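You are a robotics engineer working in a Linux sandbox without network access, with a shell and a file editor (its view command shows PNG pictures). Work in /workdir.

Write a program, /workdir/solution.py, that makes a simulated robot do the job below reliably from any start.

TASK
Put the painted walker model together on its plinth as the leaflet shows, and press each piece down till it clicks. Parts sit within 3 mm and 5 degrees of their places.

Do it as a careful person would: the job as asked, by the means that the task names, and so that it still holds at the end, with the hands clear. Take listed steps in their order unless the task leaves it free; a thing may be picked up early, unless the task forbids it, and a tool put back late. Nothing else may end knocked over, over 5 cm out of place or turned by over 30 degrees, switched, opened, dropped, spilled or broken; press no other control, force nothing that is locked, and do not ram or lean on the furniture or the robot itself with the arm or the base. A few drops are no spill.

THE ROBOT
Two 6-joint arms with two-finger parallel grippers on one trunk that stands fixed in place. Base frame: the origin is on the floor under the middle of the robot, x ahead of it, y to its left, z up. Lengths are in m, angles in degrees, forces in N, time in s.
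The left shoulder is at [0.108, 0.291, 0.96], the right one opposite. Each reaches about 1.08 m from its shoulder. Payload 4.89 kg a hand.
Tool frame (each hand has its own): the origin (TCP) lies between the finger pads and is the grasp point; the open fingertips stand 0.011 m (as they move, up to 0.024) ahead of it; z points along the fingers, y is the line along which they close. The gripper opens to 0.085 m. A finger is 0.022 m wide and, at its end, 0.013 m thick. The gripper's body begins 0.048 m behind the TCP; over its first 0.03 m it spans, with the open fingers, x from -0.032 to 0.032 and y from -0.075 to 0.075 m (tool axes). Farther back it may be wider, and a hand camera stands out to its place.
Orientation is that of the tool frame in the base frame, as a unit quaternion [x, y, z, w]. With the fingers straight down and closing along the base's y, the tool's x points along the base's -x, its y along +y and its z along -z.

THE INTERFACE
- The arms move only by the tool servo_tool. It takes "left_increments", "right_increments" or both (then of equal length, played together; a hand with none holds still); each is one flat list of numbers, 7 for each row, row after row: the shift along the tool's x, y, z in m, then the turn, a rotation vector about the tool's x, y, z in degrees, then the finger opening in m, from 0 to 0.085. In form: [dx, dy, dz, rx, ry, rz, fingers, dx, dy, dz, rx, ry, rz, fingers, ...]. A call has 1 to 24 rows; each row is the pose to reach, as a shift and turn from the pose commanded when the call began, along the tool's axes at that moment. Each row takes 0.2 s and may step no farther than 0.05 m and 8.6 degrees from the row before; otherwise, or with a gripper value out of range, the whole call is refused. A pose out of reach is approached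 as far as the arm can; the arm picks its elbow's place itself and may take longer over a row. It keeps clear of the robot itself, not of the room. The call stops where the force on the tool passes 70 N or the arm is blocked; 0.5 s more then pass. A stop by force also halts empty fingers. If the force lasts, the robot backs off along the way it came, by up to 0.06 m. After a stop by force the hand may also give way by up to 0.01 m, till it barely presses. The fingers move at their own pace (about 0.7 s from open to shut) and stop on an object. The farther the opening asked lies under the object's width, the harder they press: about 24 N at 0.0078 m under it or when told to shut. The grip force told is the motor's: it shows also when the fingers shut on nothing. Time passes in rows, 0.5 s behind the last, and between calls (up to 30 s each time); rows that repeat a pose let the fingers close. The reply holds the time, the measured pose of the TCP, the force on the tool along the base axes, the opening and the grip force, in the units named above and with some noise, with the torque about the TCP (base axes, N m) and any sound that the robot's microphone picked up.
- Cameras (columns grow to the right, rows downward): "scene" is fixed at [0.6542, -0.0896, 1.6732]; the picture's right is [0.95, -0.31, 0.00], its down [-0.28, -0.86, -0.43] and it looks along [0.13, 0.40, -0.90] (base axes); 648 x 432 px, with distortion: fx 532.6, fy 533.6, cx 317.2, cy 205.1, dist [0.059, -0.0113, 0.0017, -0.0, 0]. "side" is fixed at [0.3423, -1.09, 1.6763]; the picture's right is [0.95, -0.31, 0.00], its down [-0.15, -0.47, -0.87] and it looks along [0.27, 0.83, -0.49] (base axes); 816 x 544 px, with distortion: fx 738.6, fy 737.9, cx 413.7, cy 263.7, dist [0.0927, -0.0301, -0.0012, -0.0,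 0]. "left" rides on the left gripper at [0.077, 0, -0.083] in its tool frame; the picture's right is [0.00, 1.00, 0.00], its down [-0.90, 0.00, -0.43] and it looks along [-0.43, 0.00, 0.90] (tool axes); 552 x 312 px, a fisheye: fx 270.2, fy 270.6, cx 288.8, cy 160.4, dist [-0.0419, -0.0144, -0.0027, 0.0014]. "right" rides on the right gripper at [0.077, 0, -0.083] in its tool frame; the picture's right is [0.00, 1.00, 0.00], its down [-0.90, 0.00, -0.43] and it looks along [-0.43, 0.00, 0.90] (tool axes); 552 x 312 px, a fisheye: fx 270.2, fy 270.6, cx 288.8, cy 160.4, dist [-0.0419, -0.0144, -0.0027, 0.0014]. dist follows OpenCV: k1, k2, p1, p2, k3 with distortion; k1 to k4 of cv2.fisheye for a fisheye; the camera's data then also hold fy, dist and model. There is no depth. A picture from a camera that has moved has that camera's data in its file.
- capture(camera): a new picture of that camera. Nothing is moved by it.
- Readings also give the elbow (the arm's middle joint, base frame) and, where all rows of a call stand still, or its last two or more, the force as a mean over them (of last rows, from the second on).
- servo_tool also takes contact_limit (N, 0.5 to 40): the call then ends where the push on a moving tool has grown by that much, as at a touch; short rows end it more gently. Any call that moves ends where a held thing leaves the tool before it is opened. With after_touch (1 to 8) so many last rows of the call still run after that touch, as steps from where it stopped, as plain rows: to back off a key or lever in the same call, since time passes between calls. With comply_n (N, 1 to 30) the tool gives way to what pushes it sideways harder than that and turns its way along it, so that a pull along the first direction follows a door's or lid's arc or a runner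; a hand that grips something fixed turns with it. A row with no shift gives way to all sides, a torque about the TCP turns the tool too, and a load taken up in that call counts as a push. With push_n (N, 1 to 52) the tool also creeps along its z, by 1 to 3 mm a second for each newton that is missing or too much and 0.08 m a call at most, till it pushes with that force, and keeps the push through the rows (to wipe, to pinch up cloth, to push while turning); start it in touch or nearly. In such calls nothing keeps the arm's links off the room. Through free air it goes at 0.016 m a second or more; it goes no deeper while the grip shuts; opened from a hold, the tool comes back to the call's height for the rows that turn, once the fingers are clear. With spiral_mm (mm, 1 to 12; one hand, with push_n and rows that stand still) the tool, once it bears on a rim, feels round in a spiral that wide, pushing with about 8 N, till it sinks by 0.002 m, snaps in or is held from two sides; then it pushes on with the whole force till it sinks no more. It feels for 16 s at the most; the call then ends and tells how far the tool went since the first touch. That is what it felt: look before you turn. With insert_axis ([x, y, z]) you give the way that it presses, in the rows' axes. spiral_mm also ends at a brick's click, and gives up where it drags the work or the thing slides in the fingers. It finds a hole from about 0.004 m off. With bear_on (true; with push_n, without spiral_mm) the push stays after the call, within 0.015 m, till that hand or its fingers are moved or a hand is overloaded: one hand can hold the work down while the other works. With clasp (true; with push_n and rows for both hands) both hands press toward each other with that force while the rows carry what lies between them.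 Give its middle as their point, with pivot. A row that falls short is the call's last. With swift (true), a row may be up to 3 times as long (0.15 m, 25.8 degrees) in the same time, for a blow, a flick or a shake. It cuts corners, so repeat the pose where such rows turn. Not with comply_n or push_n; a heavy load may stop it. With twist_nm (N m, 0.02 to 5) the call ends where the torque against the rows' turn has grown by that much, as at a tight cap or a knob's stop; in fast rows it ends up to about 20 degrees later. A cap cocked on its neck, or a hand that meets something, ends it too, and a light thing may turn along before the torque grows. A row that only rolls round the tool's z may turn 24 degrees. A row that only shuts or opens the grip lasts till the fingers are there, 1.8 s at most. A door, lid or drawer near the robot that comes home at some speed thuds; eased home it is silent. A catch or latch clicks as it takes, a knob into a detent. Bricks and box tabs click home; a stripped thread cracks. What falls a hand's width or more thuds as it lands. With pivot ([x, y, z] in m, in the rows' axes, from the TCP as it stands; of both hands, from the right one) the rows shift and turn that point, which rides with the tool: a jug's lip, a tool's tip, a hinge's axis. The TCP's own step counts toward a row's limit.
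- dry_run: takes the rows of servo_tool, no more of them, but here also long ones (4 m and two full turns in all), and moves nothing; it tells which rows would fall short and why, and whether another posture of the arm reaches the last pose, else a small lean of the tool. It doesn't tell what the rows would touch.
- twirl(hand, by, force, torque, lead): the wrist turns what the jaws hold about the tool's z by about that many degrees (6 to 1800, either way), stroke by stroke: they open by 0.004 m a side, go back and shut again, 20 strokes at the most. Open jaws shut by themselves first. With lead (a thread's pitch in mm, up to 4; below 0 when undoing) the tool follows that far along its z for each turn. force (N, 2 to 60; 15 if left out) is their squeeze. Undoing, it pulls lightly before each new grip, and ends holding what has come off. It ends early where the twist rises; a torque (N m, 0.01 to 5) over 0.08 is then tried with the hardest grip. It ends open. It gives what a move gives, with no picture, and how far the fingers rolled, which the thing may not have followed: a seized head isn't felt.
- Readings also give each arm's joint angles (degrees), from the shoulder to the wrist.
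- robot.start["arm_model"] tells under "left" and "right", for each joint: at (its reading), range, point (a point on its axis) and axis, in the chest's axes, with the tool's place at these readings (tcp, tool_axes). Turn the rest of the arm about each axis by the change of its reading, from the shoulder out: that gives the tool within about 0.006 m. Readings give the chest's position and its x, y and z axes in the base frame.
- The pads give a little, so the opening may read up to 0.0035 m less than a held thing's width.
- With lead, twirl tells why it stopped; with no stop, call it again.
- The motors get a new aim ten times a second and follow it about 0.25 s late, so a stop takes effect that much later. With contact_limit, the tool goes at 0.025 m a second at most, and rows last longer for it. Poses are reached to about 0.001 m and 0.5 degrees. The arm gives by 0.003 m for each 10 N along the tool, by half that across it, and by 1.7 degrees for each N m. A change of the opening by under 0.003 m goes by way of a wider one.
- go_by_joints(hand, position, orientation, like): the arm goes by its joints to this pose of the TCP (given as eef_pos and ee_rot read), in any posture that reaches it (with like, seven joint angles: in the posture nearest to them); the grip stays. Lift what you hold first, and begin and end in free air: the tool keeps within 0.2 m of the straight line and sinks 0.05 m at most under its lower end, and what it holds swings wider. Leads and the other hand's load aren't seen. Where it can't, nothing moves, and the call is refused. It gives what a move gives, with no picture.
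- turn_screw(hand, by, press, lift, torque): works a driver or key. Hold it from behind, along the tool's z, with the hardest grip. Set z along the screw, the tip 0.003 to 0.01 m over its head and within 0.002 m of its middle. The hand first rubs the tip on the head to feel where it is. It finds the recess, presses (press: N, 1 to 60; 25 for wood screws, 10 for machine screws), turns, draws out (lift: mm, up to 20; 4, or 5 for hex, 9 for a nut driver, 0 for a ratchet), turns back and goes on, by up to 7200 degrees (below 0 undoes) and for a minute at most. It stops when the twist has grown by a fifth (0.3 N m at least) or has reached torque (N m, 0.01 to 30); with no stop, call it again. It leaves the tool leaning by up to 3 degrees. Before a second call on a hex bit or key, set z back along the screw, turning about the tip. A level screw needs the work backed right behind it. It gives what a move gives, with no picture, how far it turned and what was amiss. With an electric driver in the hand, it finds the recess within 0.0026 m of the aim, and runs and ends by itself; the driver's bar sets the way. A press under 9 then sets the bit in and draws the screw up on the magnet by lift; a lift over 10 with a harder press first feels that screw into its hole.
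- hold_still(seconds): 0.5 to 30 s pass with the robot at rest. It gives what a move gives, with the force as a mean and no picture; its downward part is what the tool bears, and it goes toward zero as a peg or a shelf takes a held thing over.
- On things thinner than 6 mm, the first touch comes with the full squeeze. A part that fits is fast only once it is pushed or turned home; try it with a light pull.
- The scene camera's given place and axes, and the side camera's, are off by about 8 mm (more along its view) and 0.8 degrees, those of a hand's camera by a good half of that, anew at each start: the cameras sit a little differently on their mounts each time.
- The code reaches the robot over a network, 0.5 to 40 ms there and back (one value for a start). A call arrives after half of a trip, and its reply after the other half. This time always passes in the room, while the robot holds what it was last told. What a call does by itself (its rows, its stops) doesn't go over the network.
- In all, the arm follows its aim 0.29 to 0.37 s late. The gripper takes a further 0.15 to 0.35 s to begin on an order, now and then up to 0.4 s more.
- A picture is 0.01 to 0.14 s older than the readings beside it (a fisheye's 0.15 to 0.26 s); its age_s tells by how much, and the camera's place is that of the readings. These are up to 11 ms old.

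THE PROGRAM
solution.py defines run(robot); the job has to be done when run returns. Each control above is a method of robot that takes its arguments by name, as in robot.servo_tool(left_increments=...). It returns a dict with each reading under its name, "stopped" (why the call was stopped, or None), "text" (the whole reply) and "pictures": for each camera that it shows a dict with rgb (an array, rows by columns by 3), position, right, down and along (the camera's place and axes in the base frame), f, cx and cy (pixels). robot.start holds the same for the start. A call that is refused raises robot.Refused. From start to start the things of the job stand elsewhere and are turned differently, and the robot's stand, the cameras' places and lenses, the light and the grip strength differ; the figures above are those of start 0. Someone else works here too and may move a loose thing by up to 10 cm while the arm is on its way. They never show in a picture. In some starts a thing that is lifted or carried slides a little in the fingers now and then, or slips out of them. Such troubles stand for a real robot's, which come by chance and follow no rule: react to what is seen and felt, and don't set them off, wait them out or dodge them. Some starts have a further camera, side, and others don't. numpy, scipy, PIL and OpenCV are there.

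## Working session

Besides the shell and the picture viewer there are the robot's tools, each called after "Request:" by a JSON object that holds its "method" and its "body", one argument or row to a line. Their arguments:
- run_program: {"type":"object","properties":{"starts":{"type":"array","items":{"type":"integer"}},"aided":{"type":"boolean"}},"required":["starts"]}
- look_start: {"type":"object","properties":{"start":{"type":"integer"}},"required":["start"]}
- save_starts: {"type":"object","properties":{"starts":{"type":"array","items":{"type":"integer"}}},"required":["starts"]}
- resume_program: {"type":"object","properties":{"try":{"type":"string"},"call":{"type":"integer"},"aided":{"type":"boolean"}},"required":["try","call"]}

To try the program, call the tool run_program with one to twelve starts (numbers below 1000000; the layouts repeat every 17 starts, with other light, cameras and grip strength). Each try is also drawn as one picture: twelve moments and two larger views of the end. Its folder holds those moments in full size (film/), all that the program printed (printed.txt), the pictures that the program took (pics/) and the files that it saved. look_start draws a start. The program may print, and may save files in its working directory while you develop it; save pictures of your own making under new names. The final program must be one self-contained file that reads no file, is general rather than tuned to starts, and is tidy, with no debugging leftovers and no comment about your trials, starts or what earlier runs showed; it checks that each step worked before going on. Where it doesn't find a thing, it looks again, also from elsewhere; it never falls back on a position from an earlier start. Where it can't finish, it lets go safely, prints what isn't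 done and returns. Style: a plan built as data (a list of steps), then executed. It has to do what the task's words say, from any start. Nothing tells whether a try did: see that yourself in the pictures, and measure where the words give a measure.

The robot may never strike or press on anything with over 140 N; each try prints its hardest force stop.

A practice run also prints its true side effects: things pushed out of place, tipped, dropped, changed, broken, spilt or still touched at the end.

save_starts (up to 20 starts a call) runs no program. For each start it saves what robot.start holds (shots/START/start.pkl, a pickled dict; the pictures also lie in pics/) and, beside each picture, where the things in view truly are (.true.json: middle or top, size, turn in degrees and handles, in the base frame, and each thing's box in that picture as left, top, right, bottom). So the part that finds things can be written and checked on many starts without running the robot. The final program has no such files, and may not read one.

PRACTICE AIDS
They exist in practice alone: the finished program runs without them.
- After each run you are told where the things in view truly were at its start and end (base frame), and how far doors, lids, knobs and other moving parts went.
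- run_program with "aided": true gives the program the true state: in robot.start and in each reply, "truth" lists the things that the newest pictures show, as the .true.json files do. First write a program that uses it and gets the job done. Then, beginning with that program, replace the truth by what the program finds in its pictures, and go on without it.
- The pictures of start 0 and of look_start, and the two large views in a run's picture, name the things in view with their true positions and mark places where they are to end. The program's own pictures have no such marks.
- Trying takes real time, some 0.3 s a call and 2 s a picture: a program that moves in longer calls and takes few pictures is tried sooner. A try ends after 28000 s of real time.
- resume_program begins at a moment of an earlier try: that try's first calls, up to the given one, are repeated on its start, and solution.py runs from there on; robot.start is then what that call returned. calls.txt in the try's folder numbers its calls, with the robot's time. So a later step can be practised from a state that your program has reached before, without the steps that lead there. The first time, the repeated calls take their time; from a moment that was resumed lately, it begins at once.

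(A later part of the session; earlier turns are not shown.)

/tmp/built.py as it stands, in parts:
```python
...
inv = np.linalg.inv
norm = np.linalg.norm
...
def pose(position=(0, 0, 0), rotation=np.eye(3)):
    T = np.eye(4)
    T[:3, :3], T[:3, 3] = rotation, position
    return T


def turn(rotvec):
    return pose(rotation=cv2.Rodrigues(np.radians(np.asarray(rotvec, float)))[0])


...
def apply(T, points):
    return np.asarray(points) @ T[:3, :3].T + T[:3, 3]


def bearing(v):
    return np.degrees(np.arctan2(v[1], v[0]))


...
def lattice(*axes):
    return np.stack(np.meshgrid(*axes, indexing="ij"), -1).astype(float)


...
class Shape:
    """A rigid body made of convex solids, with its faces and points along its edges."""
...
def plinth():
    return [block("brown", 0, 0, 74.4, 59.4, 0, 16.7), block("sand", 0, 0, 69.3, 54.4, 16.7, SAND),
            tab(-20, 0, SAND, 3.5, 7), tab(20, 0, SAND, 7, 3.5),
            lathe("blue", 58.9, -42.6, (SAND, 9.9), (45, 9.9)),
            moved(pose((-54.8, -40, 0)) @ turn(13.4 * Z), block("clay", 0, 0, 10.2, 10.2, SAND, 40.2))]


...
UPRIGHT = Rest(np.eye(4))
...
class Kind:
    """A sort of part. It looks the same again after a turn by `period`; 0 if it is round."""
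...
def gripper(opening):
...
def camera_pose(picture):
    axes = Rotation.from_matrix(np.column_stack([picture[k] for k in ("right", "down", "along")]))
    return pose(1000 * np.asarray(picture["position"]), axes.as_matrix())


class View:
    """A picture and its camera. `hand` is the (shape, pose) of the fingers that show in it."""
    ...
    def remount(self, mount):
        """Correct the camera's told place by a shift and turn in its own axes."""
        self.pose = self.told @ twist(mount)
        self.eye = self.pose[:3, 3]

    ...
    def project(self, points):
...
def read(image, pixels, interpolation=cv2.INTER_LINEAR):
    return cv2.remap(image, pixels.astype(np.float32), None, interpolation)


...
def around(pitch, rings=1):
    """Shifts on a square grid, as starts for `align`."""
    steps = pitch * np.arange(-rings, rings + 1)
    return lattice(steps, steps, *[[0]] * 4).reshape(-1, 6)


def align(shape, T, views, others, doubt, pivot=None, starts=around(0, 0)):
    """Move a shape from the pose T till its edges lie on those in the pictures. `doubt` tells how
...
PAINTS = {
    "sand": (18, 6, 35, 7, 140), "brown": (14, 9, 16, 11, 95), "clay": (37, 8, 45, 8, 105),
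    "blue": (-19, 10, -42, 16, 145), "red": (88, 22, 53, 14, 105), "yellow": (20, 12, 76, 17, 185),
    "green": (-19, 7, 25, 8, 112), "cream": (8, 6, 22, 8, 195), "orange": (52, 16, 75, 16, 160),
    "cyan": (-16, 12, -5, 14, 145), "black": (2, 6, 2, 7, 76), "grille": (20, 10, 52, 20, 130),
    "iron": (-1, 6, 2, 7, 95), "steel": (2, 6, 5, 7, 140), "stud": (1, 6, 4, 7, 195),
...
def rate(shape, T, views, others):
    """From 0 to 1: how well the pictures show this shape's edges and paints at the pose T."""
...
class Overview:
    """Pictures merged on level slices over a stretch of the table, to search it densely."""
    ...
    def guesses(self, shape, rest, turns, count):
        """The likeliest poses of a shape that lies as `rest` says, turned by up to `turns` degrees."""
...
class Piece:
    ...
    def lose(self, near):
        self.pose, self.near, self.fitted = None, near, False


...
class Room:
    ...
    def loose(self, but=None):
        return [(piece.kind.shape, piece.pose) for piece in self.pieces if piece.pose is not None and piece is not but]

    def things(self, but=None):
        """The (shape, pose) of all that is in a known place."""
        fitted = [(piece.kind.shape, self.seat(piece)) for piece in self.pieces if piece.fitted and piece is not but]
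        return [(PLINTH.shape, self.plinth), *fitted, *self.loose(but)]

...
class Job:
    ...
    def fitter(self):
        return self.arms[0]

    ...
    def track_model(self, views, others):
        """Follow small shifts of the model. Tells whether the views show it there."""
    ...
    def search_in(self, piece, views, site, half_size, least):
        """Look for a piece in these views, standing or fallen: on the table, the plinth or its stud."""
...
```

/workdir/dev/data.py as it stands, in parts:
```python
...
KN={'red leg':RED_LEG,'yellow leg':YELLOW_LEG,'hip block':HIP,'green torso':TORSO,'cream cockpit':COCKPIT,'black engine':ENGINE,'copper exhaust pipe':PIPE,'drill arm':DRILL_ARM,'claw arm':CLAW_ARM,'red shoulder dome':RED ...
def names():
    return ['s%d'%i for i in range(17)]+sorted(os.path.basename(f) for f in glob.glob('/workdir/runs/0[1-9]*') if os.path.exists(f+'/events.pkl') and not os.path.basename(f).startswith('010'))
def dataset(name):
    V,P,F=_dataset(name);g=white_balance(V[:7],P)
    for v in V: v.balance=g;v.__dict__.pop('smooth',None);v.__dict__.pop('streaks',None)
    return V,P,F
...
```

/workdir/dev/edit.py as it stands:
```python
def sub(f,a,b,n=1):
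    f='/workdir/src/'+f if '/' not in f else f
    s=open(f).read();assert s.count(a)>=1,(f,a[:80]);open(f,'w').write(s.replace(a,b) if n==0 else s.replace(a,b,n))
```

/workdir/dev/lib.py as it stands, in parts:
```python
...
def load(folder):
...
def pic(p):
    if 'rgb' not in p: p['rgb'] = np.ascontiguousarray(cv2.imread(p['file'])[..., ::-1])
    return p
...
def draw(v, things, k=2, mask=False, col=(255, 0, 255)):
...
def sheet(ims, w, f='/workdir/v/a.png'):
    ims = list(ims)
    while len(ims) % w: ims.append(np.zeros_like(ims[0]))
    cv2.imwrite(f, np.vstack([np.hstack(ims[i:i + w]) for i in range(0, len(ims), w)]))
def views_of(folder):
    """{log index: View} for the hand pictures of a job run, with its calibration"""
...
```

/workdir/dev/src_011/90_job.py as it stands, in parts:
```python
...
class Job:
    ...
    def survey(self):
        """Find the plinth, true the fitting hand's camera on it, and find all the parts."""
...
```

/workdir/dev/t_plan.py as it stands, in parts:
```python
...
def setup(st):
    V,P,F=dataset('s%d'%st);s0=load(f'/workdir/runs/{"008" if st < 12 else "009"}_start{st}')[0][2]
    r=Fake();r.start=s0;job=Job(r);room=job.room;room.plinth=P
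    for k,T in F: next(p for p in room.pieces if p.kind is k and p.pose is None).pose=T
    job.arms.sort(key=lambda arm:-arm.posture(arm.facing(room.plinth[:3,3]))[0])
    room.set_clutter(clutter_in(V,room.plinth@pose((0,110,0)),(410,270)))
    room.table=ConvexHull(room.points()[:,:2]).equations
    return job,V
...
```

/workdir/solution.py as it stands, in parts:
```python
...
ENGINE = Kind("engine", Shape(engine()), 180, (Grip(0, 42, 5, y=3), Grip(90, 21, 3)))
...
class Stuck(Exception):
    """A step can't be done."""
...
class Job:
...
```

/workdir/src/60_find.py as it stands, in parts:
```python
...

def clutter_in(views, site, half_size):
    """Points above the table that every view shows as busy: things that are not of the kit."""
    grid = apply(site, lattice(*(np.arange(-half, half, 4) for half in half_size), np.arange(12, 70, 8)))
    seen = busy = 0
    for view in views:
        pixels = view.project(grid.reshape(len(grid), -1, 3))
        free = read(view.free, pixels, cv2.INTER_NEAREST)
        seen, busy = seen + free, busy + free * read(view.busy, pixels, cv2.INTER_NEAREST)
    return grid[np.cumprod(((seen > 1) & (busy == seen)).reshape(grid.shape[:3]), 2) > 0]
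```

View /workdir/v/a.png

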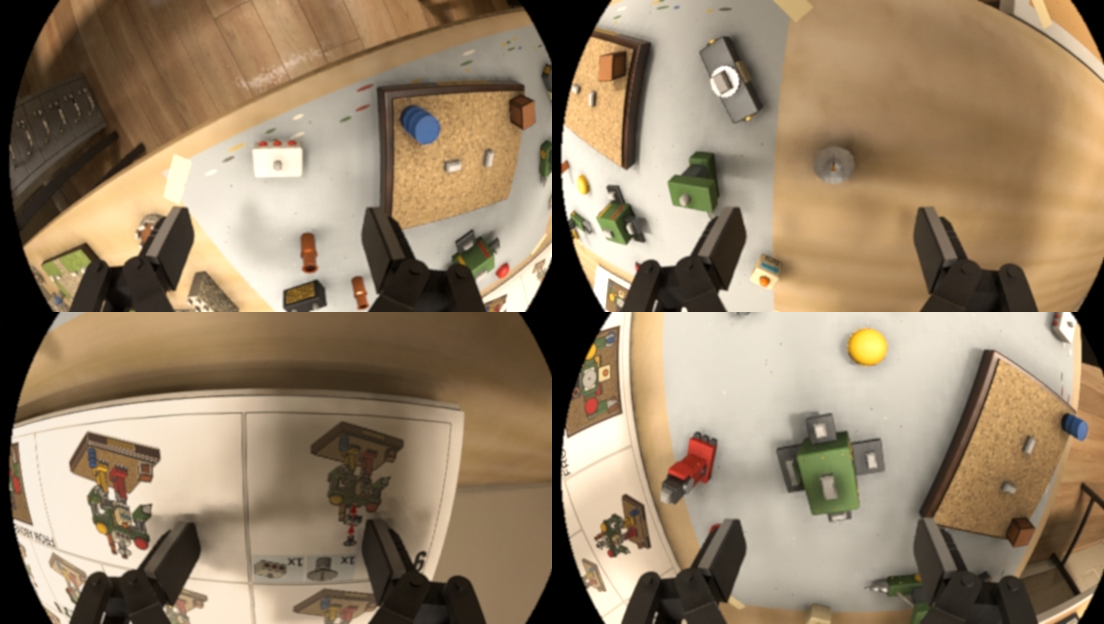

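View /workdir/runs/013_start37/film.png

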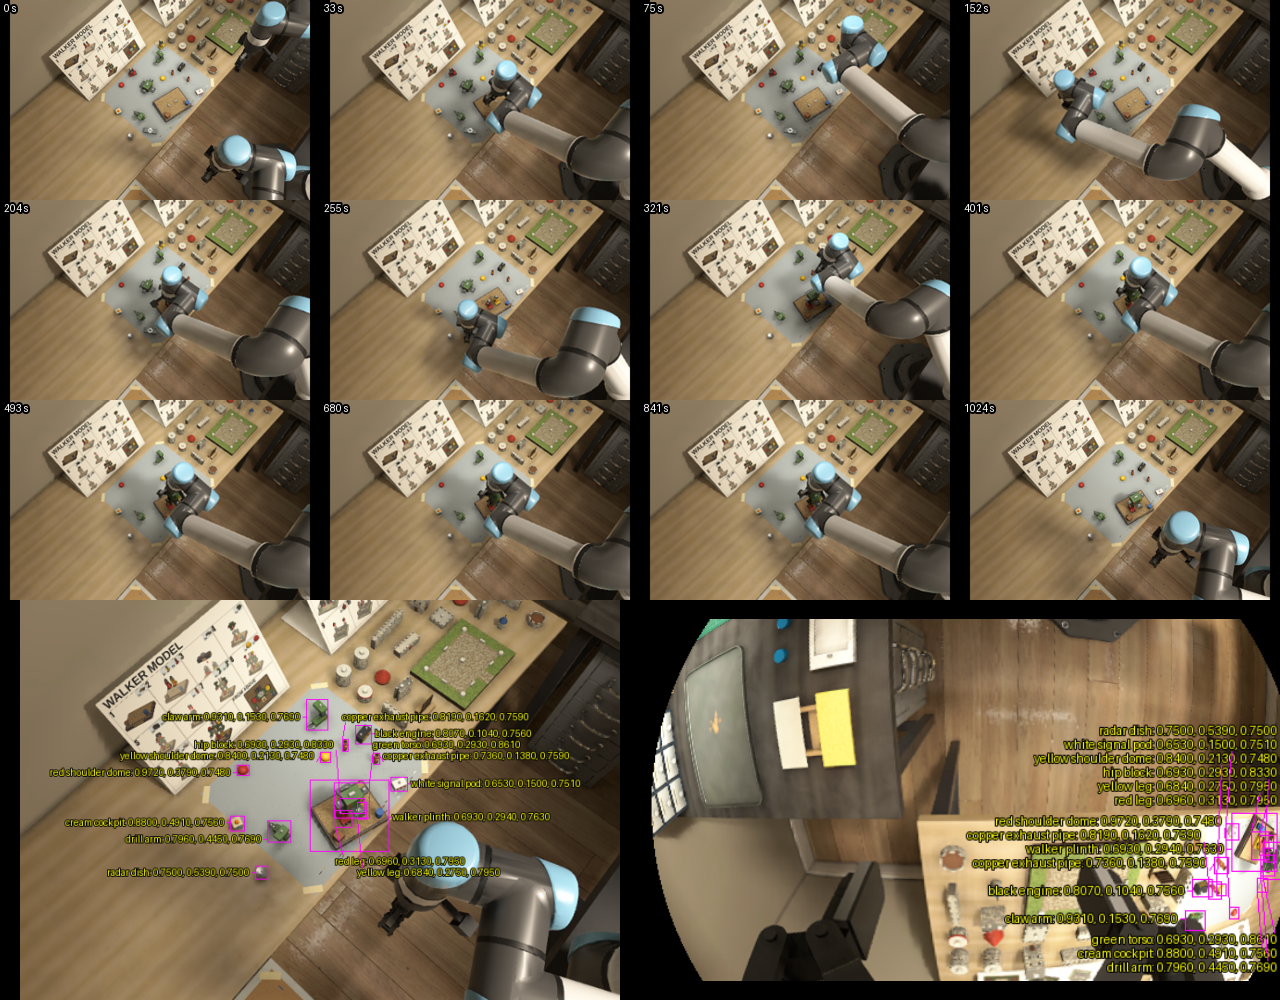

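```bash
cd /workdir/dev; cat leaf.py | head -40; python3 - <<'E'
import pickle,glob,json,numpy as np
L=pickle.load(open('leaflets.pkl','rb'));print(type(L),len(L)); 
x=L[0] if not isinstance(L,dict) else list(L.values())[0];print([getattr(a,'shape',a) for a in x] if isinstance(x,(list,tuple)) else x)
S={}
for f in glob.glob('/workdir/shots/*/pics/*.true.json'):
    J=json.load(open(f));J=J if isinstance(J,list) else J.get('things',J)
    for t in J: S.setdefault(t['name'],[]).append(t)
for n,v in S.items(): print(n,len(v),v[0].get('size'),np.round(np.mean([t.get('centre',t.get('top')) for t in v],0),2))
E
```

```text
from cam import *
import sys
P=pickle.load(open('../runs/003_start0/leaf.pkl','rb'))
up=np.array([0.155,0,0.254]);up/=np.linalg.norm(up)
def rect(c,y0,y1,v0,v1,s=0.00012):
    ys=np.arange(y0,y1,-s);vs=np.arange(v1,v0,-s)
    Y,V=np.meshgrid(ys,vs)
    W=np.stack([1.04+V*up[0],Y,0.753+V*up[2]],-1)
    uv=proj(c,W).reshape(Y.shape+(2,)).astype(np.float32)
    im=cv2.remap(c['rgb'],uv[...,0],uv[...,1],cv2.INTER_CUBIC)
    im=np.clip((im/255.)**0.7*255,0,255).astype(np.uint8)
    return im[...,::-1]
cv2.imwrite('../v/a.png',np.hstack([rect(P[1],0.28,0.17,0,0.095),rect(P[3],0.14,0.02,0,0.095)]))
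<class 'dict'> 17
[[-1.35892418e-03  9.99999077e-01 -9.55194424e-07  1.03921049e+03]
 [-9.99999076e-01 -1.35892420e-03 -2.69877357e-05  2.00088368e+02]
 [-2.69890088e-05  9.18519255e-07  1.00000000e+00  7.52999647e+02]
 [ 0.00000000e+00  0.00000000e+00  0.00000000e+00  1.00000000e+00]]
walker plinth 68 [0.15, 0.12, 0.047] [0.74 0.2  0.76]
red leg 68 [0.024, 0.035, 0.065] [0.85 0.34 0.77]
yellow leg 68 [0.024, 0.035, 0.065] [0.85 0.06 0.77]
hip block 68 [0.06, 0.022, 0.025] [0.84 0.38 0.75]
green torso 68 [0.082, 0.079, 0.045] [0.9  0.2  0.76]
cream cockpit 68 [0.025, 0.025, 0.032] [0.84 0.35 0.76]
black engine 68 [0.042, 0.021, 0.033] [0.8  0.11 0.76]
copper exhaust pipe 136 [0.014, 0.014, 0.038] [0.82 0.12 0.76]
drill arm 68 [0.037, 0.067, 0.059] [0.84 0.33 0.77]
red shoulder dome 68 [0.028, 0.028, 0.016] [0.84 0.33 0.75]
claw arm 68 [0.038, 0.065, 0.059] [0.88 0.11 0.77]
yellow shoulder dome 68 [0.028, 0.028, 0.016] [0.82 0.06 0.75]
white signal pod 68 [0.034, 0.022, 0.023] [0.76 0.06 0.75]
radar dish 68 [0.028, 0.028, 0.02] [0.78 0.38 0.75]
round battlement 48 [0.045, 0.045, 0.019] [ 0.69 -0.07  0.75]
portcullis 12 [0.039, 0.004, 0.047] [ 0.74 -0.08  0.77]
red thumb nut 8 [0.026, 0.026, 0.016] [0.47 0.68 0.82]
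```

```bash
cd /workdir/dev; cat > t_leaf.py <<'E'
from data import *
L=pickle.load(open('leaflets.pkl','rb'))
def board(w,d,h,z0=13):
    return Shape([('white',np.array([[(x,0,z0),(x,d,z0+h),(x,d+3,z0+h-2),(x,3,z0-2)] for x in(-w,w)],float))])
B=board(210,155,254)
ims=[]
for st in (0,13):
    V,P,F=dataset('s%d'%st);s0,sc,_=survey(st);T=L[st].copy();T[2,3]=740.5
    sc=View(pic(s0['pictures']['scene']))
    ims.append(draw(sc,[(B,T)],1)[:432,:552]);ims+= [np.pad(draw(v,[(B,T)],1),((60,60),(0,0),(0,0))) for v in (V[8],V[10])]
sheet(ims,3)
for st in range(17):
    P=pickle.load(open('survey_fit.pkl','rb'))[st][1][0][1];U=inv(P)@L[st];print(st,U[:3,3].round(),round(bearing(U[:3,0])),end='; ')
E
OMP_NUM_THREADS=1 python3 t_leaf.py
```

```text
0 [ 33. 322.  12.] -1; 1 [-32. 321.  12.] 2; 2 [  8. 317.  12.] 2; 3 [-135.  305.   12.] 15; 4 [-15. 321.  12.] -6; 5 [ 20. 317.  12.] 1; 6 [ 74. 299.  12.] -4; 7 [ -9. 288.  12.] -2; 8 [-151.  297.   12.] 4; 9 [-23. 337.  12.] 3; 10 [ 27. 308.  12.] 0; 11 [-49. 310.  12.] 5; 12 [ 47. 315.  12.] -1; 13 [-36. 312.  12.] 1; 14 [  5. 324.  12.] 0; 15 [-217.  295.   12.] 16; 16 [ 25. 319.  12.] -1; 
```

View /workdir/v/a.png

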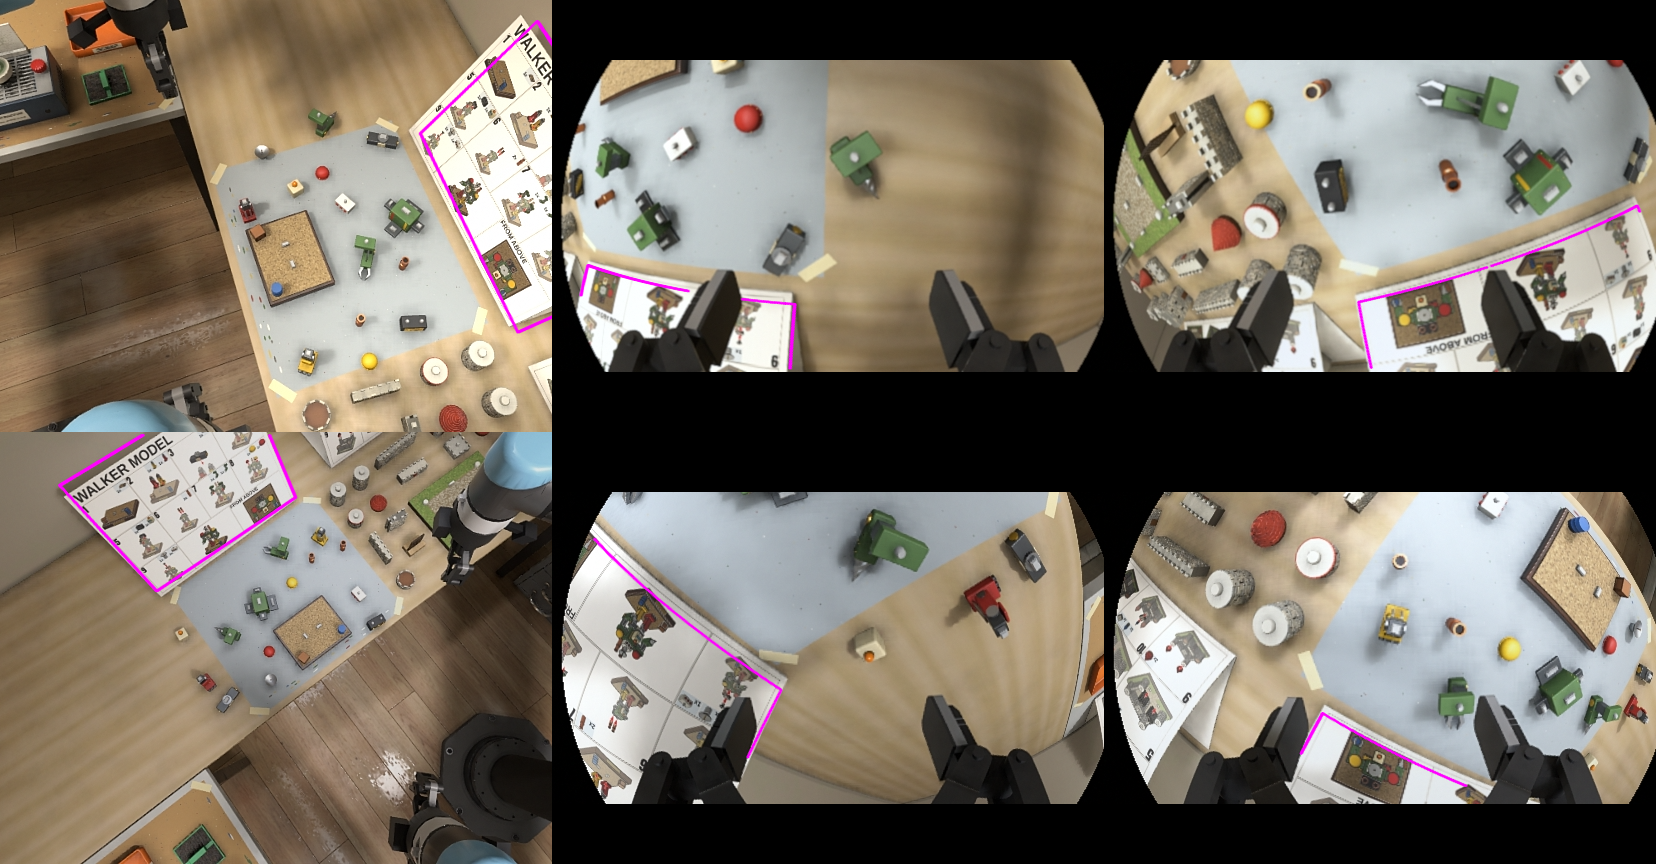

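```bash
cd /workdir/dev; cat > t_leaf.py <<'E'
from data import *
import built
from multiprocessing import Pool
L=pickle.load(open('leaflets.pkl','rb'))
built.PAINTS['paper']=(3,6,6,9,250)
B=Shape([('paper',np.array([[(x,0,0),(x,152,250),(x,304,0)] for x in(-216,216)],float))])
K=Kind('leaflet',B,360)
def f(name):
    V,P,F=dataset(name);st=int(name.split('start')[-1].lstrip('s'))%17;t0=time.time()
    ov=Overview(V,P@pose((100,320,0)),(620,330),6)
    G=ov.guesses(B,UPRIGHT,360,4);out=''
    for s,T in G:
        T=align(B,T,V,[],(10,10,.01,.01,.01,3),starts=around(6))
        U=inv(L[st])@T;out+=' | %.3f r%.2f (%4.0f %4.0f %4.0f)'%(s,rate(B,T,V,[]),*U[:2,3],bearing(U[:3,0]))
    return '%-12s %.0fs'%(name,time.time()-t0)+out
if __name__=='__main__':
    for l in Pool(2).imap(f,names()[:17:2]+['s3','s13','s15','012_start27']): print(l)
E
export OMP_NUM_THREADS=1 OPENBLAS_NUM_THREADS=1; timeout 500 python3 t_leaf.py
```

```text
s0           18s | 0.089 r0.00 (   5    4 -180) | 0.080 r0.00 (   1 -321    5) | 0.066 r0.00 ( -40 -321   -7) | 0.065 r0.00 ( -71  -10 -177)
s2           18s | 0.082 r0.00 ( -12  -21  176) | 0.068 r0.00 ( -51 -313  -11) | 0.066 r0.00 (  29   -4  180) | 0.066 r0.00 (   5 -304    1)
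s4           16s | 0.065 r0.00 (  -2   -2 -179) | 0.061 r0.00 (  60 -315    6) | 0.058 r0.08 ( 432   36   63) | 0.058 r0.28 (-168 -245  -92)
s6           19s | 0.078 r0.00 (  20  -14  176) | 0.072 r0.00 (  67  -11  167) | 0.070 r0.00 ( -69  -13 -178) | 0.064 r0.04 ( -12 -310    0)
s8           18s | 0.077 r0.00 ( -44   -2  178) | 0.076 r0.00 ( 105   -7  178) | 0.076 r0.05 (   2  -13  178) | 0.066 r0.00 (  79 -306   -4)
s10          19s | 0.069 r0.00 (   8   -6  178) | 0.058 r0.00 (   8 -318    0) | 0.055 r0.10 ( -72  -18  163) | 0.055 r0.00 (  76    6 -172)
s12          19s | 0.061 r0.00 (-177   -3  180) | 0.060 r0.00 ( -39   -7 -177) | 0.058 r0.11 ( 100 -304    1) | 0.058 r0.00 ( -99 -326    1)
s14          19s | 0.084 r0.00 (   9 -303    0) | 0.078 r0.00 (  15    3  178) | 0.072 r0.00 ( -45   -9 -178) | 0.063 r0.00 ( -68 -297   -3)
s16          18s | 0.086 r0.00 (   1  -23  174) | 0.070 r0.00 ( -59  -13  179) | 0.070 r0.00 ( -96 -313   -5) | 0.066 r0.07 ( -42 -307  -11)
s3           18s | 0.066 r0.00 ( 131  -40  163) | 0.066 r0.00 (  31 -321  -12) | 0.064 r0.08 (  23   -8 -175) | 0.063 r0.00 ( 100  -23  172)
s13          19s | 0.089 r0.15 (  85   -9  175) | 0.073 r0.17 (  72 -316   -6) | 0.070 r0.23 (  29  -17  178) | 0.068 r0.25 (  28 -323   -0)
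s15          20s | 0.091 r0.00 (  -6 -318   -1) | 0.089 r0.05 ( 120   -2 -179) | 0.086 r0.06 (   2   -1 -179) | 0.083 r0.00 ( 121 -311   -5)
012_start27  19s | 0.077 r0.00 ( -16  -13  179) | 0.057 r0.00 ( -36 -307    1) | 0.051 r0.00 ( -64  -12  179) | 0.048 r0.20 (-208  -81  -91)
```

```bash
cd /workdir/dev; cat >> ../src/60_find.py <<'E'
E
python3 - <<'E'
from edit import sub
sub('60_find.py','''def clutter_in(views, site, half_size):''','''def leaflet_in(views, plinth):
    """The foot of the leaflet, as a pose with its x along it: the long line behind the plinth
    beyond which the table turns to bright paper."""
    lines = [plinth @ turn(yaw * Z) @ pose(y * Y) for yaw in np.arange(-30, 30, 1.5) for y in range(200, 450, 3)]
    marks = lattice((4, -4), np.arange(-150, 151, 15), [0])[:, :, 0, (1, 0, 2)].reshape(-1, 3)
    points, rises = np.array([apply(T, marks) for T in lines]), []
    for view in views:
        pixels = view.project(points)
        blue = np.where(read(view.free, pixels, cv2.INTER_NEAREST), np.log(read(view.smooth, pixels)[..., 2] + 20), np.nan)
        rises.append(np.subtract(*np.split(blue, 2, axis=1)))
    rises = np.hstack(rises)
    return lines[np.argmax(np.nansum(np.clip(rises, -0.15, 0.15), 1) / (np.isfinite(rises).sum(1) + 20))]


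def clutter_in(views, site, half_size):''')
E
cat > t_leaf.py <<'E'
from data import *
from multiprocessing import Pool
L=pickle.load(open('leaflets.pkl','rb'))
def f(name):
    V,P,F=dataset(name);st=int(name.split('start')[-1].lstrip('s'))%17;t0=time.time()
    T=leaflet_in(V,P);U=inv(L[st])@T
    return '%-12s %.1fs y %.0f yaw %.1f; nearest part %.0f'%(name,time.time()-t0,U[1,3],bearing(U[:3,0]),max(apply(inv(T)@W,k.shape.corners)[:,1].max() for k,W in F))
if __name__=='__main__':
    for l in Pool(2).imap(f,[n for n in names() if n!='013_start40']): print(l)
E
export OMP_NUM_THREADS=1 OPENBLAS_NUM_THREADS=1; timeout 500 python3 t_leaf.py
```

```text
s0           1.1s y -3 yaw -0.0; nearest part -38
s1           1.0s y 4 yaw 1.0; nearest part -68
s2           1.0s y -2 yaw -1.0; nearest part -54
s3           1.0s y -1 yaw 1.0; nearest part -49
s4           1.2s y 2 yaw 1.0; nearest part -38
s5           1.0s y -6 yaw 0.5; nearest part -31
s6           1.1s y -4 yaw 0.5; nearest part -49
s7           1.0s y 2 yaw 1.5; nearest part -31
s8           1.1s y -4 yaw 2.5; nearest part -52
s9           1.0s y 3 yaw -2.0; nearest part -43
s10          1.0s y -3 yaw 0.0; nearest part -38
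s11          1.2s y -2 yaw 2.5; nearest part -76
s12          1.0s y 2 yaw 1.0; nearest part -54
s13          0.9s y -4 yaw 1.0; nearest part -60
s14          0.9s y -4 yaw 0.0; nearest part -59
s15          0.8s y -4 yaw 1.5; nearest part -38
s16          0.9s y -6 yaw -0.5; nearest part -44
011_start0   0.9s y -3 yaw 1.5; nearest part -34
011_start11  0.7s y -2 yaw 2.5; nearest part -76
011_start13  0.9s y -4 yaw 1.1; nearest part -60
011_start2   0.9s y -3 yaw -0.9; nearest part -54
012_start21  0.9s y 2 yaw 1.4; nearest part -38
012_start22  1.0s y -6 yaw 0.2; nearest part -31
012_start24  1.0s y 2 yaw -0.4; nearest part -25
012_start25  1.0s y -4 yaw 1.0; nearest part -49
012_start26  0.8s y 2 yaw -3.3; nearest part -41
012_start27  1.0s y -6 yaw 0.6; nearest part -34
012_start29  0.9s y 2 yaw 1.1; nearest part -54
012_start30  1.0s y -4 yaw 0.7; nearest part -60
013_start29  0.9s y 2 yaw 1.3; nearest part -54
013_start34  0.8s y -3 yaw 1.5; nearest part -34
013_start35  0.8s y 4 yaw 0.9; nearest part -69
013_start36  0.8s y -3 yaw -2.1; nearest part -54
013_start37  0.8s y -4 yaw 1.1; nearest part -47
013_start45  0.8s y 1 yaw 2.4; nearest part -79
013_start48  0.8s y -3 yaw 0.3; nearest part -60
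013_start49  1.0s y -3 yaw 1.6; nearest part -38
013_start50  0.8s y -5 yaw -0.7; nearest part -44
```

```bash
cd /workdir/dev; cat > t_mem.py <<'E'
from t_plan import *
import resource
rss=lambda:round(resource.getrusage(0).ru_maxrss/1024)
job,V=setup(10);room=job.room;print(rss())
p=room.pieces[3];T=p.pose;p.lose(T[:3,3]);job.look_at=lambda *a:V[0]
print({k.kind.name:len(k.kind.falls) for k in room.pieces})
t0=time.time();job.search_in(p,V[:5],pose(T[:3,3]),(150,150),.3);print(time.time()-t0,rss(),p.rating);p.lose(T[:3,3])
t0=time.time();job.search_in(p,V+V[:2],room.plinth@pose((0,110,0)),(480,270),.3);print(time.time()-t0,rss(),p.rating)
E
export OMP_NUM_THREADS=1 OPENBLAS_NUM_THREADS=1; timeout 500 python3 t_mem.py; cat ../runs/013_start27/printed.txt; ls -la ../runs/013_start27/ ../runs/013_start27/pics | tail -8; free -m
```

```text
176
{'red leg': 5, 'yellow leg': 5, 'hip block': 5, 'torso': 9, 'engine': 4, 'cockpit': 7, 'exhaust pipe': 2, 'drill arm': 4, 'claw arm': 4, 'red dome': 3, 'yellow dome': 3, 'signal pod': 7, 'radar dish': 3}
44.753931283950806 276 0.6634133286409715
98.7770164012909 466 0.6706899602763953
-rw-r--r-- 1 agent agent    277 Jan  1  1970 121_left.json
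-rw-r--r-- 1 agent agent 229713 Jan  1  1970 121_left.png
-rw-r--r-- 1 agent agent    277 Jan  1  1970 123_left.json
-rw-r--r-- 1 agent agent 219939 Jan  1  1970 123_left.png
-rw-r--r-- 1 agent agent    277 Jan  1  1970 126_left.json
-rw-r--r-- 1 agent agent 236519 Jan  1  1970 126_left.png
-rw-r--r-- 1 agent agent    275 Jan  1  1970 128_left.json
-rw-r--r-- 1 agent agent 223849 Jan  1  1970 128_left.png
               total        used        free      shared  buff/cache   available
Mem:            3987         350        3192          13         669        3636
Swap:              0           0           0
```

```bash
cd /workdir/dev; python3 - <<'E'
import pickle,glob
for f in sorted(glob.glob('/workdir/runs/01[23]*/events.pkl')):
    E=pickle.load(open(f,'rb'));g=sorted(((b[2]['cpu']-a[2]['cpu'],a[0],b[0],a[1],b[1]) for a,b in zip(E,E[1:])),reverse=True)[:2]
    print(f[14:-11],'total %.0f'%E[-1][2]['cpu'],[(round(x[0]),*x[1:]) for x in g])
E
ls /workdir/runs/013_start27/pics/*.png | tail -12 | xargs -n1 basename | tr '\n' ' '; sed -n '70,92p' /workdir/runs/013_start27/calls.txt | tr '\n' ';'; ls /workdir/runs/013_start34/pics/*.png | tail -1; tail -1 /workdir/runs/013_start34/calls.txt
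```

```text
012_start21 total 131 [(30, 'calibrated', 'looked', 18, 35), (9, 'found', 'plan', 253, 253)]
012_start22 total 101 [(27, 'calibrated', 'looked', 18, 41), (11, 'model', 'looked', 118, 118)]
012_start24 total 112 [(23, 'calibrated', 'looked', 18, 37), (14, 'model', 'looked', 142, 145)]
012_start25 total 89 [(29, 'calibrated', 'looked', 18, 33), (6, 'plinth', 'calibrated', 3, 18)]
012_start26 total 95 [(32, 'calibrated', 'looked', 18, 41), (7, 'plinth', 'calibrated', 3, 18)]
012_start27 total 154 [(28, 'calibrated', 'looked', 18, 44), (15, 'found', 'looked', 438, 462)]
012_start29 total 235 [(32, 'calibrated', 'looked', 18, 39), (11, 'model', 'looked', 139, 142)]
012_start30 total 101 [(29, 'calibrated', 'looked', 18, 35), (6, 'plinth', 'calibrated', 3, 18)]
013_start29 total 234 [(54, 'calibrated', 'looked', 18, 41), (16, 'pregrasp', 'looked', 345, 358)]
013_start34 total 173 [(53, 'calibrated', 'looked', 18, 37), (13, 'plinth', 'calibrated', 3, 18)]
013_start35 total 173 [(50, 'calibrated', 'looked', 18, 40), (12, 'plinth', 'calibrated', 3, 18)]
013_start36 total 166 [(51, 'calibrated', 'looked', 18, 35), (12, 'plinth', 'calibrated', 3, 18)]
013_start37 total 239 [(56, 'calibrated', 'looked', 18, 45), (13, 'plinth', 'calibrated', 3, 18)]
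013_start40 total 184 [(69, 'calibrated', 'looked', 18, 69), (44, 'found', 'looked', 155, 177)]
013_start45 total 172 [(54, 'calibrated', 'looked', 18, 39), (12, 'plinth', 'calibrated', 3, 18)]
013_start48 total 176 [(48, 'calibrated', 'looked', 18, 35), (12, 'plinth', 'calibrated', 3, 18)]
013_start49 total 252 [(62, 'calibrated', 'looked', 18, 37), (24, 'pregrasp', 'looked', 86, 100)]
013_start50 total 180 [(48, 'calibrated', 'looked', 18, 33), (12, 'plinth', 'calibrated', 3, 18)]
091_left.png 095_left.png 097_left.png 099_left.png 108_left.png 111_left.png 114_left.png 119_left.png 121_left.png 123_left.png 126_left.png 128_left.png 70 194.4 s servo_tool;71 195.7 s servo_tool;72 195.8 s capture;73 202.5 s servo_tool;74 202.5 s capture;75 206.3 s servo_tool;76 208.7 s servo_tool;77 208.7 s capture;78 214.3 s servo_tool;79 214.4 s capture;80 216.9 s servo_tool;81 216.9 s capture;82 219.5 s servo_tool;83 220.6 s servo_tool;84 223.6 s servo_tool;85 224.5 s servo_tool;86 226.7 s servo_tool;87 228.2 s servo_tool;88 229.6 s servo_tool;89 229.6 s capture;90 234.4 s servo_tool;91 234.4 s capture;92 238.5 s servo_tool;/workdir/runs/013_start34/pics/340_left.png
304 677.5 s servo_tool
```

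```bash
cd /workdir && cat >> solution.py <<'E'
import faulthandler, sys, resource, threading, time as _t
_ff = open('fault.txt', 'w', buffering=1); faulthandler.enable(_ff)
print([(n, resource.getrlimit(getattr(resource, n))) for n in ('RLIMIT_AS', 'RLIMIT_CPU', 'RLIMIT_DATA', 'RLIMIT_FSIZE')], flush=True)
_main = threading.main_thread().ident
def _watch():
    while True:
        f = sys._current_frames()[_main]; st = []
        while f: st.append(f.f_code.co_name); f = f.f_back
        _ff.write('%.0f %.0f %d MB %s\n' % (_t.time() % 1e4, _t.process_time(), resource.getrusage(0).ru_maxrss / 1024, st[:6])); _t.sleep(3)
threading.Thread(target=_watch, daemon=True).start()
_fit = Job.fit
def _fit2(self, piece):
    if piece.kind is ENGINE: raise Stuck('enough')
    _fit(self, piece)
Job.fit = _fit2
E
```

```text
(no output)
```

Request:
{"method": "run_program", "body": {
  "starts": [27],
  "aided": true
}}

```text
start 27: the program ran to its end; ended at 293 s after 117 calls; force stops 0; side effects: none; picture: runs/014_start27/film.png
truly, at the start (base frame, m): walker plinth middle [0.704, 0.214, 0.763], turned -91.0 degrees; red leg middle [0.948, 0.341, 0.772], turned 75.0 degrees; yellow leg middle [0.672, 0.078, 0.772], turned 140.0 degrees; hip block middle [0.758, 0.389, 0.752], turned 172.0 degrees; green torso middle [0.84, 0.175, 0.762], turned -81.0 degrees; cream cockpit middle [0.836, 0.477, 0.756], turned 79.0 degrees; black engine middle [0.824, -0.019, 0.756], turned -166.0 degrees; copper exhaust pipe middle [0.959, 0.118, 0.759], turned -33.0 degrees; copper exhaust pipe middle [0.963, 0.186, 0.759], turned 48.0 degrees; drill arm middle [0.825, 0.319, 0.769], turned -92.0 degrees; red shoulder dome middle [0.916, 0.067, 0.748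], turned -162.0 degrees; claw arm middle [0.93, -0.008, 0.769], turned -18.0 degrees; yellow shoulder dome middle [0.848, 0.053, 0.748], turned 48.0 degrees; white signal pod middle [0.723, 0.02, 0.751], turned 49.0 degrees; radar dish middle [0.751, 0.33, 0.75], turned 113.0 degrees; red thumb nut middle [0.372, 0.675, 0.824], turned 0.0 degrees
truly, at the end (base frame, m): walker plinth middle [0.702, 0.215, 0.763], turned -91.0 degrees; red leg middle [0.7, 0.235, 0.795], turned -90.0 degrees; yellow leg middle [0.7, 0.195, 0.795], turned -90.0 degrees; hip block middle [0.703, 0.215, 0.833], turned 89.0 degrees; green torso middle [0.703, 0.215, 0.861], turned -90.0 degrees; cream cockpit middle [0.836, 0.477, 0.756], turned 79.0 degrees; black engine middle [0.824, -0.019, 0.756], turned -166.0 degrees; copper exhaust pipe middle [0.959, 0.118, 0.759], turned -33.0 degrees; copper exhaust pipe middle [0.963, 0.186, 0.759], turned 48.0 degrees; drill arm middle [0.825, 0.319, 0.769], turned -92.0 degrees; red shoulder dome middle [0.916, 0.067, 0.748], turned -162.0 degrees; claw arm middle [0.93, -0.008, 0.769], turned -18.0 degrees; yellow shoulder dome middle [0.848, 0.053, 0.748], turned 48.0 degrees; white signal pod middle [0.723, 0.02, 0.751], turned 49.0 degrees; radar dish middle [0.751, 0.33, 0.75], turned 113.0 degrees; extractor grille middle [0.3, 0.675, 0.827], turned 0.0 degrees
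[('RLIMIT_AS', (-1, -1)), ('RLIMIT_CPU', (-1, -1)), ('RLIMIT_DATA', (-1, -1)), ('RLIMIT_FSIZE', (-1, -1))]
Stopped: enough. Not done: fit the engine, fit the cockpit, fit the exhaust pipe, fit the exhaust pipe, fit the drill arm, fit the claw arm, fit the red dome, fit the yellow dome, fit the signal pod, fit the radar dish, look the model over.
```

```bash
cd /workdir && cut -c1-150 runs/014_start27/fault.txt | awk 'NR%2==0' | tail -42; python3 dev/odd.py 014 2>/dev/null || (cd dev; python3 odd.py 014); sed -n '100,110p' runs/014_start27/calls.txt
```

```text
6278 37 356 MB ['guesses', 'sightings_of', 'find_parts', 'run', 'run', '<module>']
6284 43 380 MB ['<genexpr>', 'guesses', 'sightings_of', 'find_parts', 'run', 'run']
6290 49 380 MB ['read', '<genexpr>', 'trace', 'align', 'examine', 'sightings_of']
6296 55 405 MB ['norm', 'shows', 'edges_in', 'align', 'examine', 'sightings_of']
6302 61 405 MB ['<genexpr>', 'guesses', 'sightings_of', 'find_parts', 'run', 'run']
6308 67 405 MB ['norm', 'trace', 'align', 'examine', 'sightings_of', 'find_parts']
6314 73 405 MB ['nap', '_answer', 'call', 'f', 'move', 'go']
6320 73 405 MB ['nap', '_answer', 'call', 'f', 'move', 'go']
6326 73 405 MB ['nap', '_answer', 'call', 'f', 'look', 'look_at']
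6332 75 405 MB ['_amax', 'cast', 'shows', 'edges_in', 'rate', 'examine']
6338 76 405 MB ['nap', '_answer', 'call', 'f', 'look', 'look_at']
6344 78 405 MB ['nap', '_answer', 'call', 'f', 'move', 'go']
6350 81 405 MB ['__init__', 'whole_hand', 'strain', 'easiest', 'takes', 'fitting']
6356 82 405 MB ['nap', '_answer', 'call', 'f', 'move', 'go']
6362 82 405 MB ['unit', 'trace', 'align', 'examine', 'pick_up', 'handle']
6368 82 405 MB ['nap', '_answer', 'call', 'f', 'look', 'pick_up']
6374 82 405 MB ['nap', '_answer', 'call', 'f', 'move', 'go']
6380 83 405 MB ['cast', 'outline', 'edges_in', 'rate', '<genexpr>', 'track_model']
6386 84 405 MB ['nap', '_answer', 'call', 'f', 'move', 'insert']
6392 84 405 MB ['nap', '_answer', 'call', 'f', 'move', 'press']
6398 84 405 MB ['nap', '_answer', 'call', 'f', 'move', 'let_go']
6404 85 405 MB ['nap', '_answer', 'call', 'f', 'move', 'go']
6410 86 405 MB ['nap', '_answer', 'call', 'f', 'move', 'set_fingers']
6416 86 405 MB ['nap', '_answer', 'call', 'f', 'move', 'go']
6422 86 405 MB ['nap', '_answer', 'call', 'f', 'move', 'go']
6428 87 405 MB ['nap', '_answer', 'call', 'f', 'look', 'check_hold']
6434 88 405 MB ['nap', '_answer', 'call', 'f', 'move', 'press']
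6440 88 405 MB ['nap', '_answer', 'call', 'f', 'move', 'let_go']
6446 90 405 MB ['nap', '_answer', 'call', 'f', 'move', 'go']
6452 90 405 MB ['nap', '_answer', 'call', 'f', 'move', 'pick_up']
6458 90 405 MB ['apply', 'gaps', '<genexpr>', 'clear', 'route', 'go']
6464 91 405 MB ['nap', '_answer', 'call', 'f', 'move', 'go']
6470 92 405 MB ['nap', '_answer', 'call', 'f', 'look', 'check_hold']
6476 93 405 MB ['nap', '_answer', 'call', 'f', 'move', 'settle']
6482 93 405 MB ['nap', '_answer', 'call', 'f', 'move', 'let_go']
6488 93 405 MB ['__init__', 'model_of', 'model', 'track_model', 'is_seated', 'handle']
6494 95 405 MB ['nap', '_answer', 'call', 'f', 'move', 'pick_up']
6500 95 405 MB ['nap', '_answer', 'call', 'f', 'move', 'go']
6506 96 405 MB ['nap', '_answer', 'call', 'f', 'move', 'insert']
6512 97 405 MB ['nap', '_answer', 'call', 'f', 'move', 'insert']
6518 97 405 MB ['nap', '_answer', 'call', 'f', 'move', 'let_go']
6524 98 405 MB ['read', '<genexpr>', 'trace', 'align', 'track_model', 'is_seated']
== 014_start27 layout 10 fitted 4 calls 116 min model r 0.65 min seat r 0.48 1)), ('RLIMIT_DATA', (-1, -1)), ('RLIMIT_FSIZE', (-1, -1))]
Stopped: enough. Not done: fit the engine, fit the cockpit, fit the exhaust pipe, fit the exhaust pipe, fit the drill arm, fit the claw arm, fit the red dome, fit the yellow dome, fit the signal pod, fit the radar dish, look the model over.
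100 260.2 s capture
101 264.2 s servo_tool
102 265.3 s servo_tool
103 267.5 s servo_tool
104 267.5 s capture
105 271.8 s servo_tool
106 271.8 s capture
107 274.4 s servo_tool
108 274.4 s capture
109 277.1 s servo_tool
110 278.2 s servo_tool
```

```bash
cd /workdir/dev; cat > t_mem.py <<'E'
from data import *
import resource,faulthandler;faulthandler.enable()
resource.setrlimit(resource.RLIMIT_AS,(3<<30,3<<30))
rss=lambda:round(resource.getrusage(0).ru_maxrss/1024)
log,E,get=views_of('/workdir/runs/014_start27');cal=[d for w,i,d in E if w=='calibrated'][0]
class Fake: pass
r=Fake();r.start=log[0][2];job=Job(r);room=job.room;room.plinth=[d for w,i,d in E if w=='model'][8]['plinth']
for w,i,d in E:
    if w=='found': next(p for p in room.pieces if p.kind.name==d['name'] and p.pose is None).pose=d['pose']
for p in room.pieces[:3]: p.pose=None;p.fitted=True
V=[]
for n in (119,121,123,126,128):
    p=json.load(open('/workdir/runs/013_start27/pics/%d_left.json'%n));p['file']='/workdir/runs/013_start27/pics/%d_left.png'%n;pic(p)
    tool=camera_pose(p)@inv(job.fitter.lens);v=View(p,None,(gripper(0),tool),cal['balance']);v.remount(cal['correction']);V.append(v)
sheet([draw(v,room.things(),1) for v in V],3)
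p=room.pieces[3];p.lose(np.array([800,190,740.5]));job.look_at=lambda *a:V[0]
t0=time.time();print(job.track_model(V,room.loose()),rss())
job.search_in(p,V,pose(p.near),(150,150),.3);print(time.time()-t0,rss(),p.rating,p.pose)
E
export OMP_NUM_THREADS=1 OPENBLAS_NUM_THREADS=1; timeout 500 python3 t_mem.py 2>&1 | tail -20
```

```text
True 152
46.6069610118866 281 0.5887992158729646 [[  0.12   0.99  -0.   817.62]
 [ -0.99   0.12  -0.   180.58]
 [  0.     0.     1.   740.5 ]
 [  0.     0.     0.     1.  ]]
```

```bash
cd /workdir/dev; cat > t_hold.py <<'E'
from data import *
NK={k.name:(n,k) for n,k in KN.items()}
def cases(folder):
    log,E,get=views_of(folder);P=None;out=[];T0=log[0][2]['truth']
    for w,i,d in E:
        if w=='plan': n,k=NK[d['name']];fit=d['fitting'];cnt=0
        if w=='pregrasp': side=d['side']
        if w in('inhand','hover'):
            v=get(i);tr=[t for t in log[i][2]['truth'] if t['name']==n]
            if not tr: continue
            t=min(tr,key=lambda t:norm(1000*np.array(t['centre'])-v.tool[:3,3]));c=apply(inv(v.tool),1000*np.array(t['centre']))
            if w=='inhand': c0=c;h0=d['hold'];t0=t;m=None;continue
            # the point of the part that truth calls its centre
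            m=apply(inv(h0),c0)
            out.append(dict(folder=folder,i=i,kind=k.name,n=cnt,true=c-c0,est=apply(d['hold'],m)-c0,h0=h0,before=d['before'],m=m,c0=c0,t=t,t0=t0));cnt+=1
    return out
if __name__=='__main__':
    C=sum((cases(os.path.dirname(f)) for f in sorted(glob.glob('/workdir/runs/01[23]*/events.pkl')) if '013_start37' not in f and '013_start40' not in f),[])
    pickle.dump(C,open('holds.pkl','wb'));print(len(C),C[0]['t'])
    for c in C:
        if c['n']==0 and (norm(c['true'])>1.2): print(c['folder'][-11:],c['i'],c['kind'],'true',c['true'].round(1),'est',c['est'].round(1),c['t'].get('tilt',''))
    for k in dict.fromkeys(c['kind'] for c in C):
        e=np.array([c['est']-c['true'] for c in C if c['kind']==k]);print('%-13s'%k,len(e),'mean',e.mean(0),'sd',e.std(0),'max',np.abs(e).max(0))
E
export OMP_NUM_THREADS=1 OPENBLAS_NUM_THREADS=1; timeout 500 python3 t_hold.py 2>&1 | tail -60
```

```text
494 {'name': 'red leg', 'centre': [0.898, 0.382, 0.798], 'size': [0.024, 0.035, 0.065], 'yaw': 179.0, 'tilt': 0, 'foot_top_z': [0.766, 0.831]}
012_start21 57 red leg true [0.  0.2 1.5] est [0.4 0.  0.5] 1
012_start21 78 yellow leg true [1.3 0.9 2.4] est [1.2 0.1 1.8] 0
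012_start21 93 yellow leg true [0.3 0.7 2.1] est [ 0.2 -0.1  1.5] 1
012_start21 411 signal pod true [ 0.3 -1.1  2.4] est [0. 0. 2.] 1
012_start22 126 torso true [-0.4  0.9  2. ] est [-0.6 -0.1  3.7] 0
012_start22 196 cockpit true [-0.9  0.5 -0.6] est [-0.7 -0.1  0.7] 0
012_start24 268 claw arm true [1.  0.3 0.8] est [-0.  0. -0.] 0
012_start24 299 red dome true [-0.4  0.1 -3.4] est [-0.1  0.  -3.6] 1
012_start26 103 torso true [ 0.1 -0.6  1.1] est [ 0.1  0.2 -0.5] 0
012_start26 202 exhaust pipe true [ 0.8 -1.3  0.1] est [ 0.2  0.  -0.1] 0
012_start27 99 yellow leg true [-0.1 -0.3  2.5] est [-0.2 -0.9  2.3] 1
012_start29 56 red leg true [ 0.  -0.1  3.1] est [-0.1  0.3  2.7] 2
012_start29 77 yellow leg true [-3.5  0.3  1.5] est [-1.3 -0.1  1.2] 4
012_start29 149 torso true [ 0.2 -0.6  6. ] est [-0.5 -0.   6.3] 1
012_start29 206 exhaust pipe true [-0.6  0.9  3.3] est [-0.   0.   3.7] 0
012_start29 298 red dome true [ 0.2 -0.1 -3.3] est [-0.6  0.  -3. ] 1
013_start34 143 cockpit true [-0.5  0.7 -0.9] est [-0.3  0.   0.1] 0
013_start34 273 signal pod true [ 0.2 -0.3  2.2] est [-0.4 -0.   2.4] 1
013_start35 113 torso true [1.1 0.6 0.2] est [-1.  -0.   2.2] 1
013_start35 247 claw arm true [ 1.1 -0.5  0.5] est [-0.5 -0.2  1.1] 1
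013_start36 72 yellow leg true [-0.2 -0.8  3.3] est [ 0.3 -0.3  1.7] 1
013_start36 270 yellow dome true [ 0.  -0.2 -4.6] est [ 1.4 -0.1 -5.9] 0
013_start45 58 red leg true [-1.1  0.2  1. ] est [ 0.2 -0.1 -0.4] 0
013_start48 68 yellow leg true [-0.3 -0.3  1.3] est [-0.1  0.4 -0. ] 2
013_start48 131 engine true [-0.5  0.1  1.2] est [-0.  -0.   0.2] 0
013_start48 186 exhaust pipe true [ 0.8  0.5 -1.2] est [-0.  -0.1 -0.7] 0
013_start48 241 claw arm true [1.  0.1 8.4] est [0.9 0.7 7.5] 3
013_start50 88 hip block true [-0.1  0.4  3.7] est [ 0.3 -0.   2.7] 1
013_start50 255 red dome true [-0.1  0.3 -1.4] est [ 0.1 -0.  -1.9] 1
red leg       35 mean [ 0.4  -0.   -0.63] sd [0.61 0.45 0.89] max [1.52 1.04 2.71]
yellow leg    37 mean [-0.02  0.01 -0.62] sd [0.6  0.59 0.62] max [2.24 1.4  2.32]
hip block     32 mean [-0.1  -0.03 -0.4 ] sd [0.6  0.35 0.93] max [1.22 0.72 2.67]
torso         33 mean [-0.38 -0.01 -0.01] sd [0.79 0.61 1.36] max [2.09 1.24 2.95]
engine        44 mean [ 0.53 -0.19 -1.05] sd [0.94 0.45 1.23] max [2.73 1.07 3.51]
cockpit       36 mean [-0.1  -0.07  0.25] sd [0.62 0.52 0.97] max [1.54 1.37 2.03]
exhaust pipe  68 mean [0.06 0.05 0.1 ] sd [0.59 0.46 0.5 ] max [1.49 1.3  1.52]
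drill arm     37 mean [ 0.14 -0.11  0.11] sd [0.78 0.35 0.84] max [1.86 0.69 1.96]
claw arm      40 mean [ 0.03  0.22 -0.31] sd [0.67 0.38 1.02] max [1.7  1.02 2.5 ]
red dome      32 mean [-0.01 -0.04 -0.01] sd [0.69 0.28 1.03] max [1.3  0.62 1.99]
yellow dome   40 mean [-0.81  0.08  0.99] sd [1.39 0.39 1.43] max [3.77 1.13 3.87]
signal pod    32 mean [-0.   0.1 -0.3] sd [0.76 0.39 0.85] max [1.63 1.12 2.22]
radar dish    28 mean [-0.14 -0.08 -0.09] sd [0.49 0.49 0.59] max [1.48 0.96 1.88]
```

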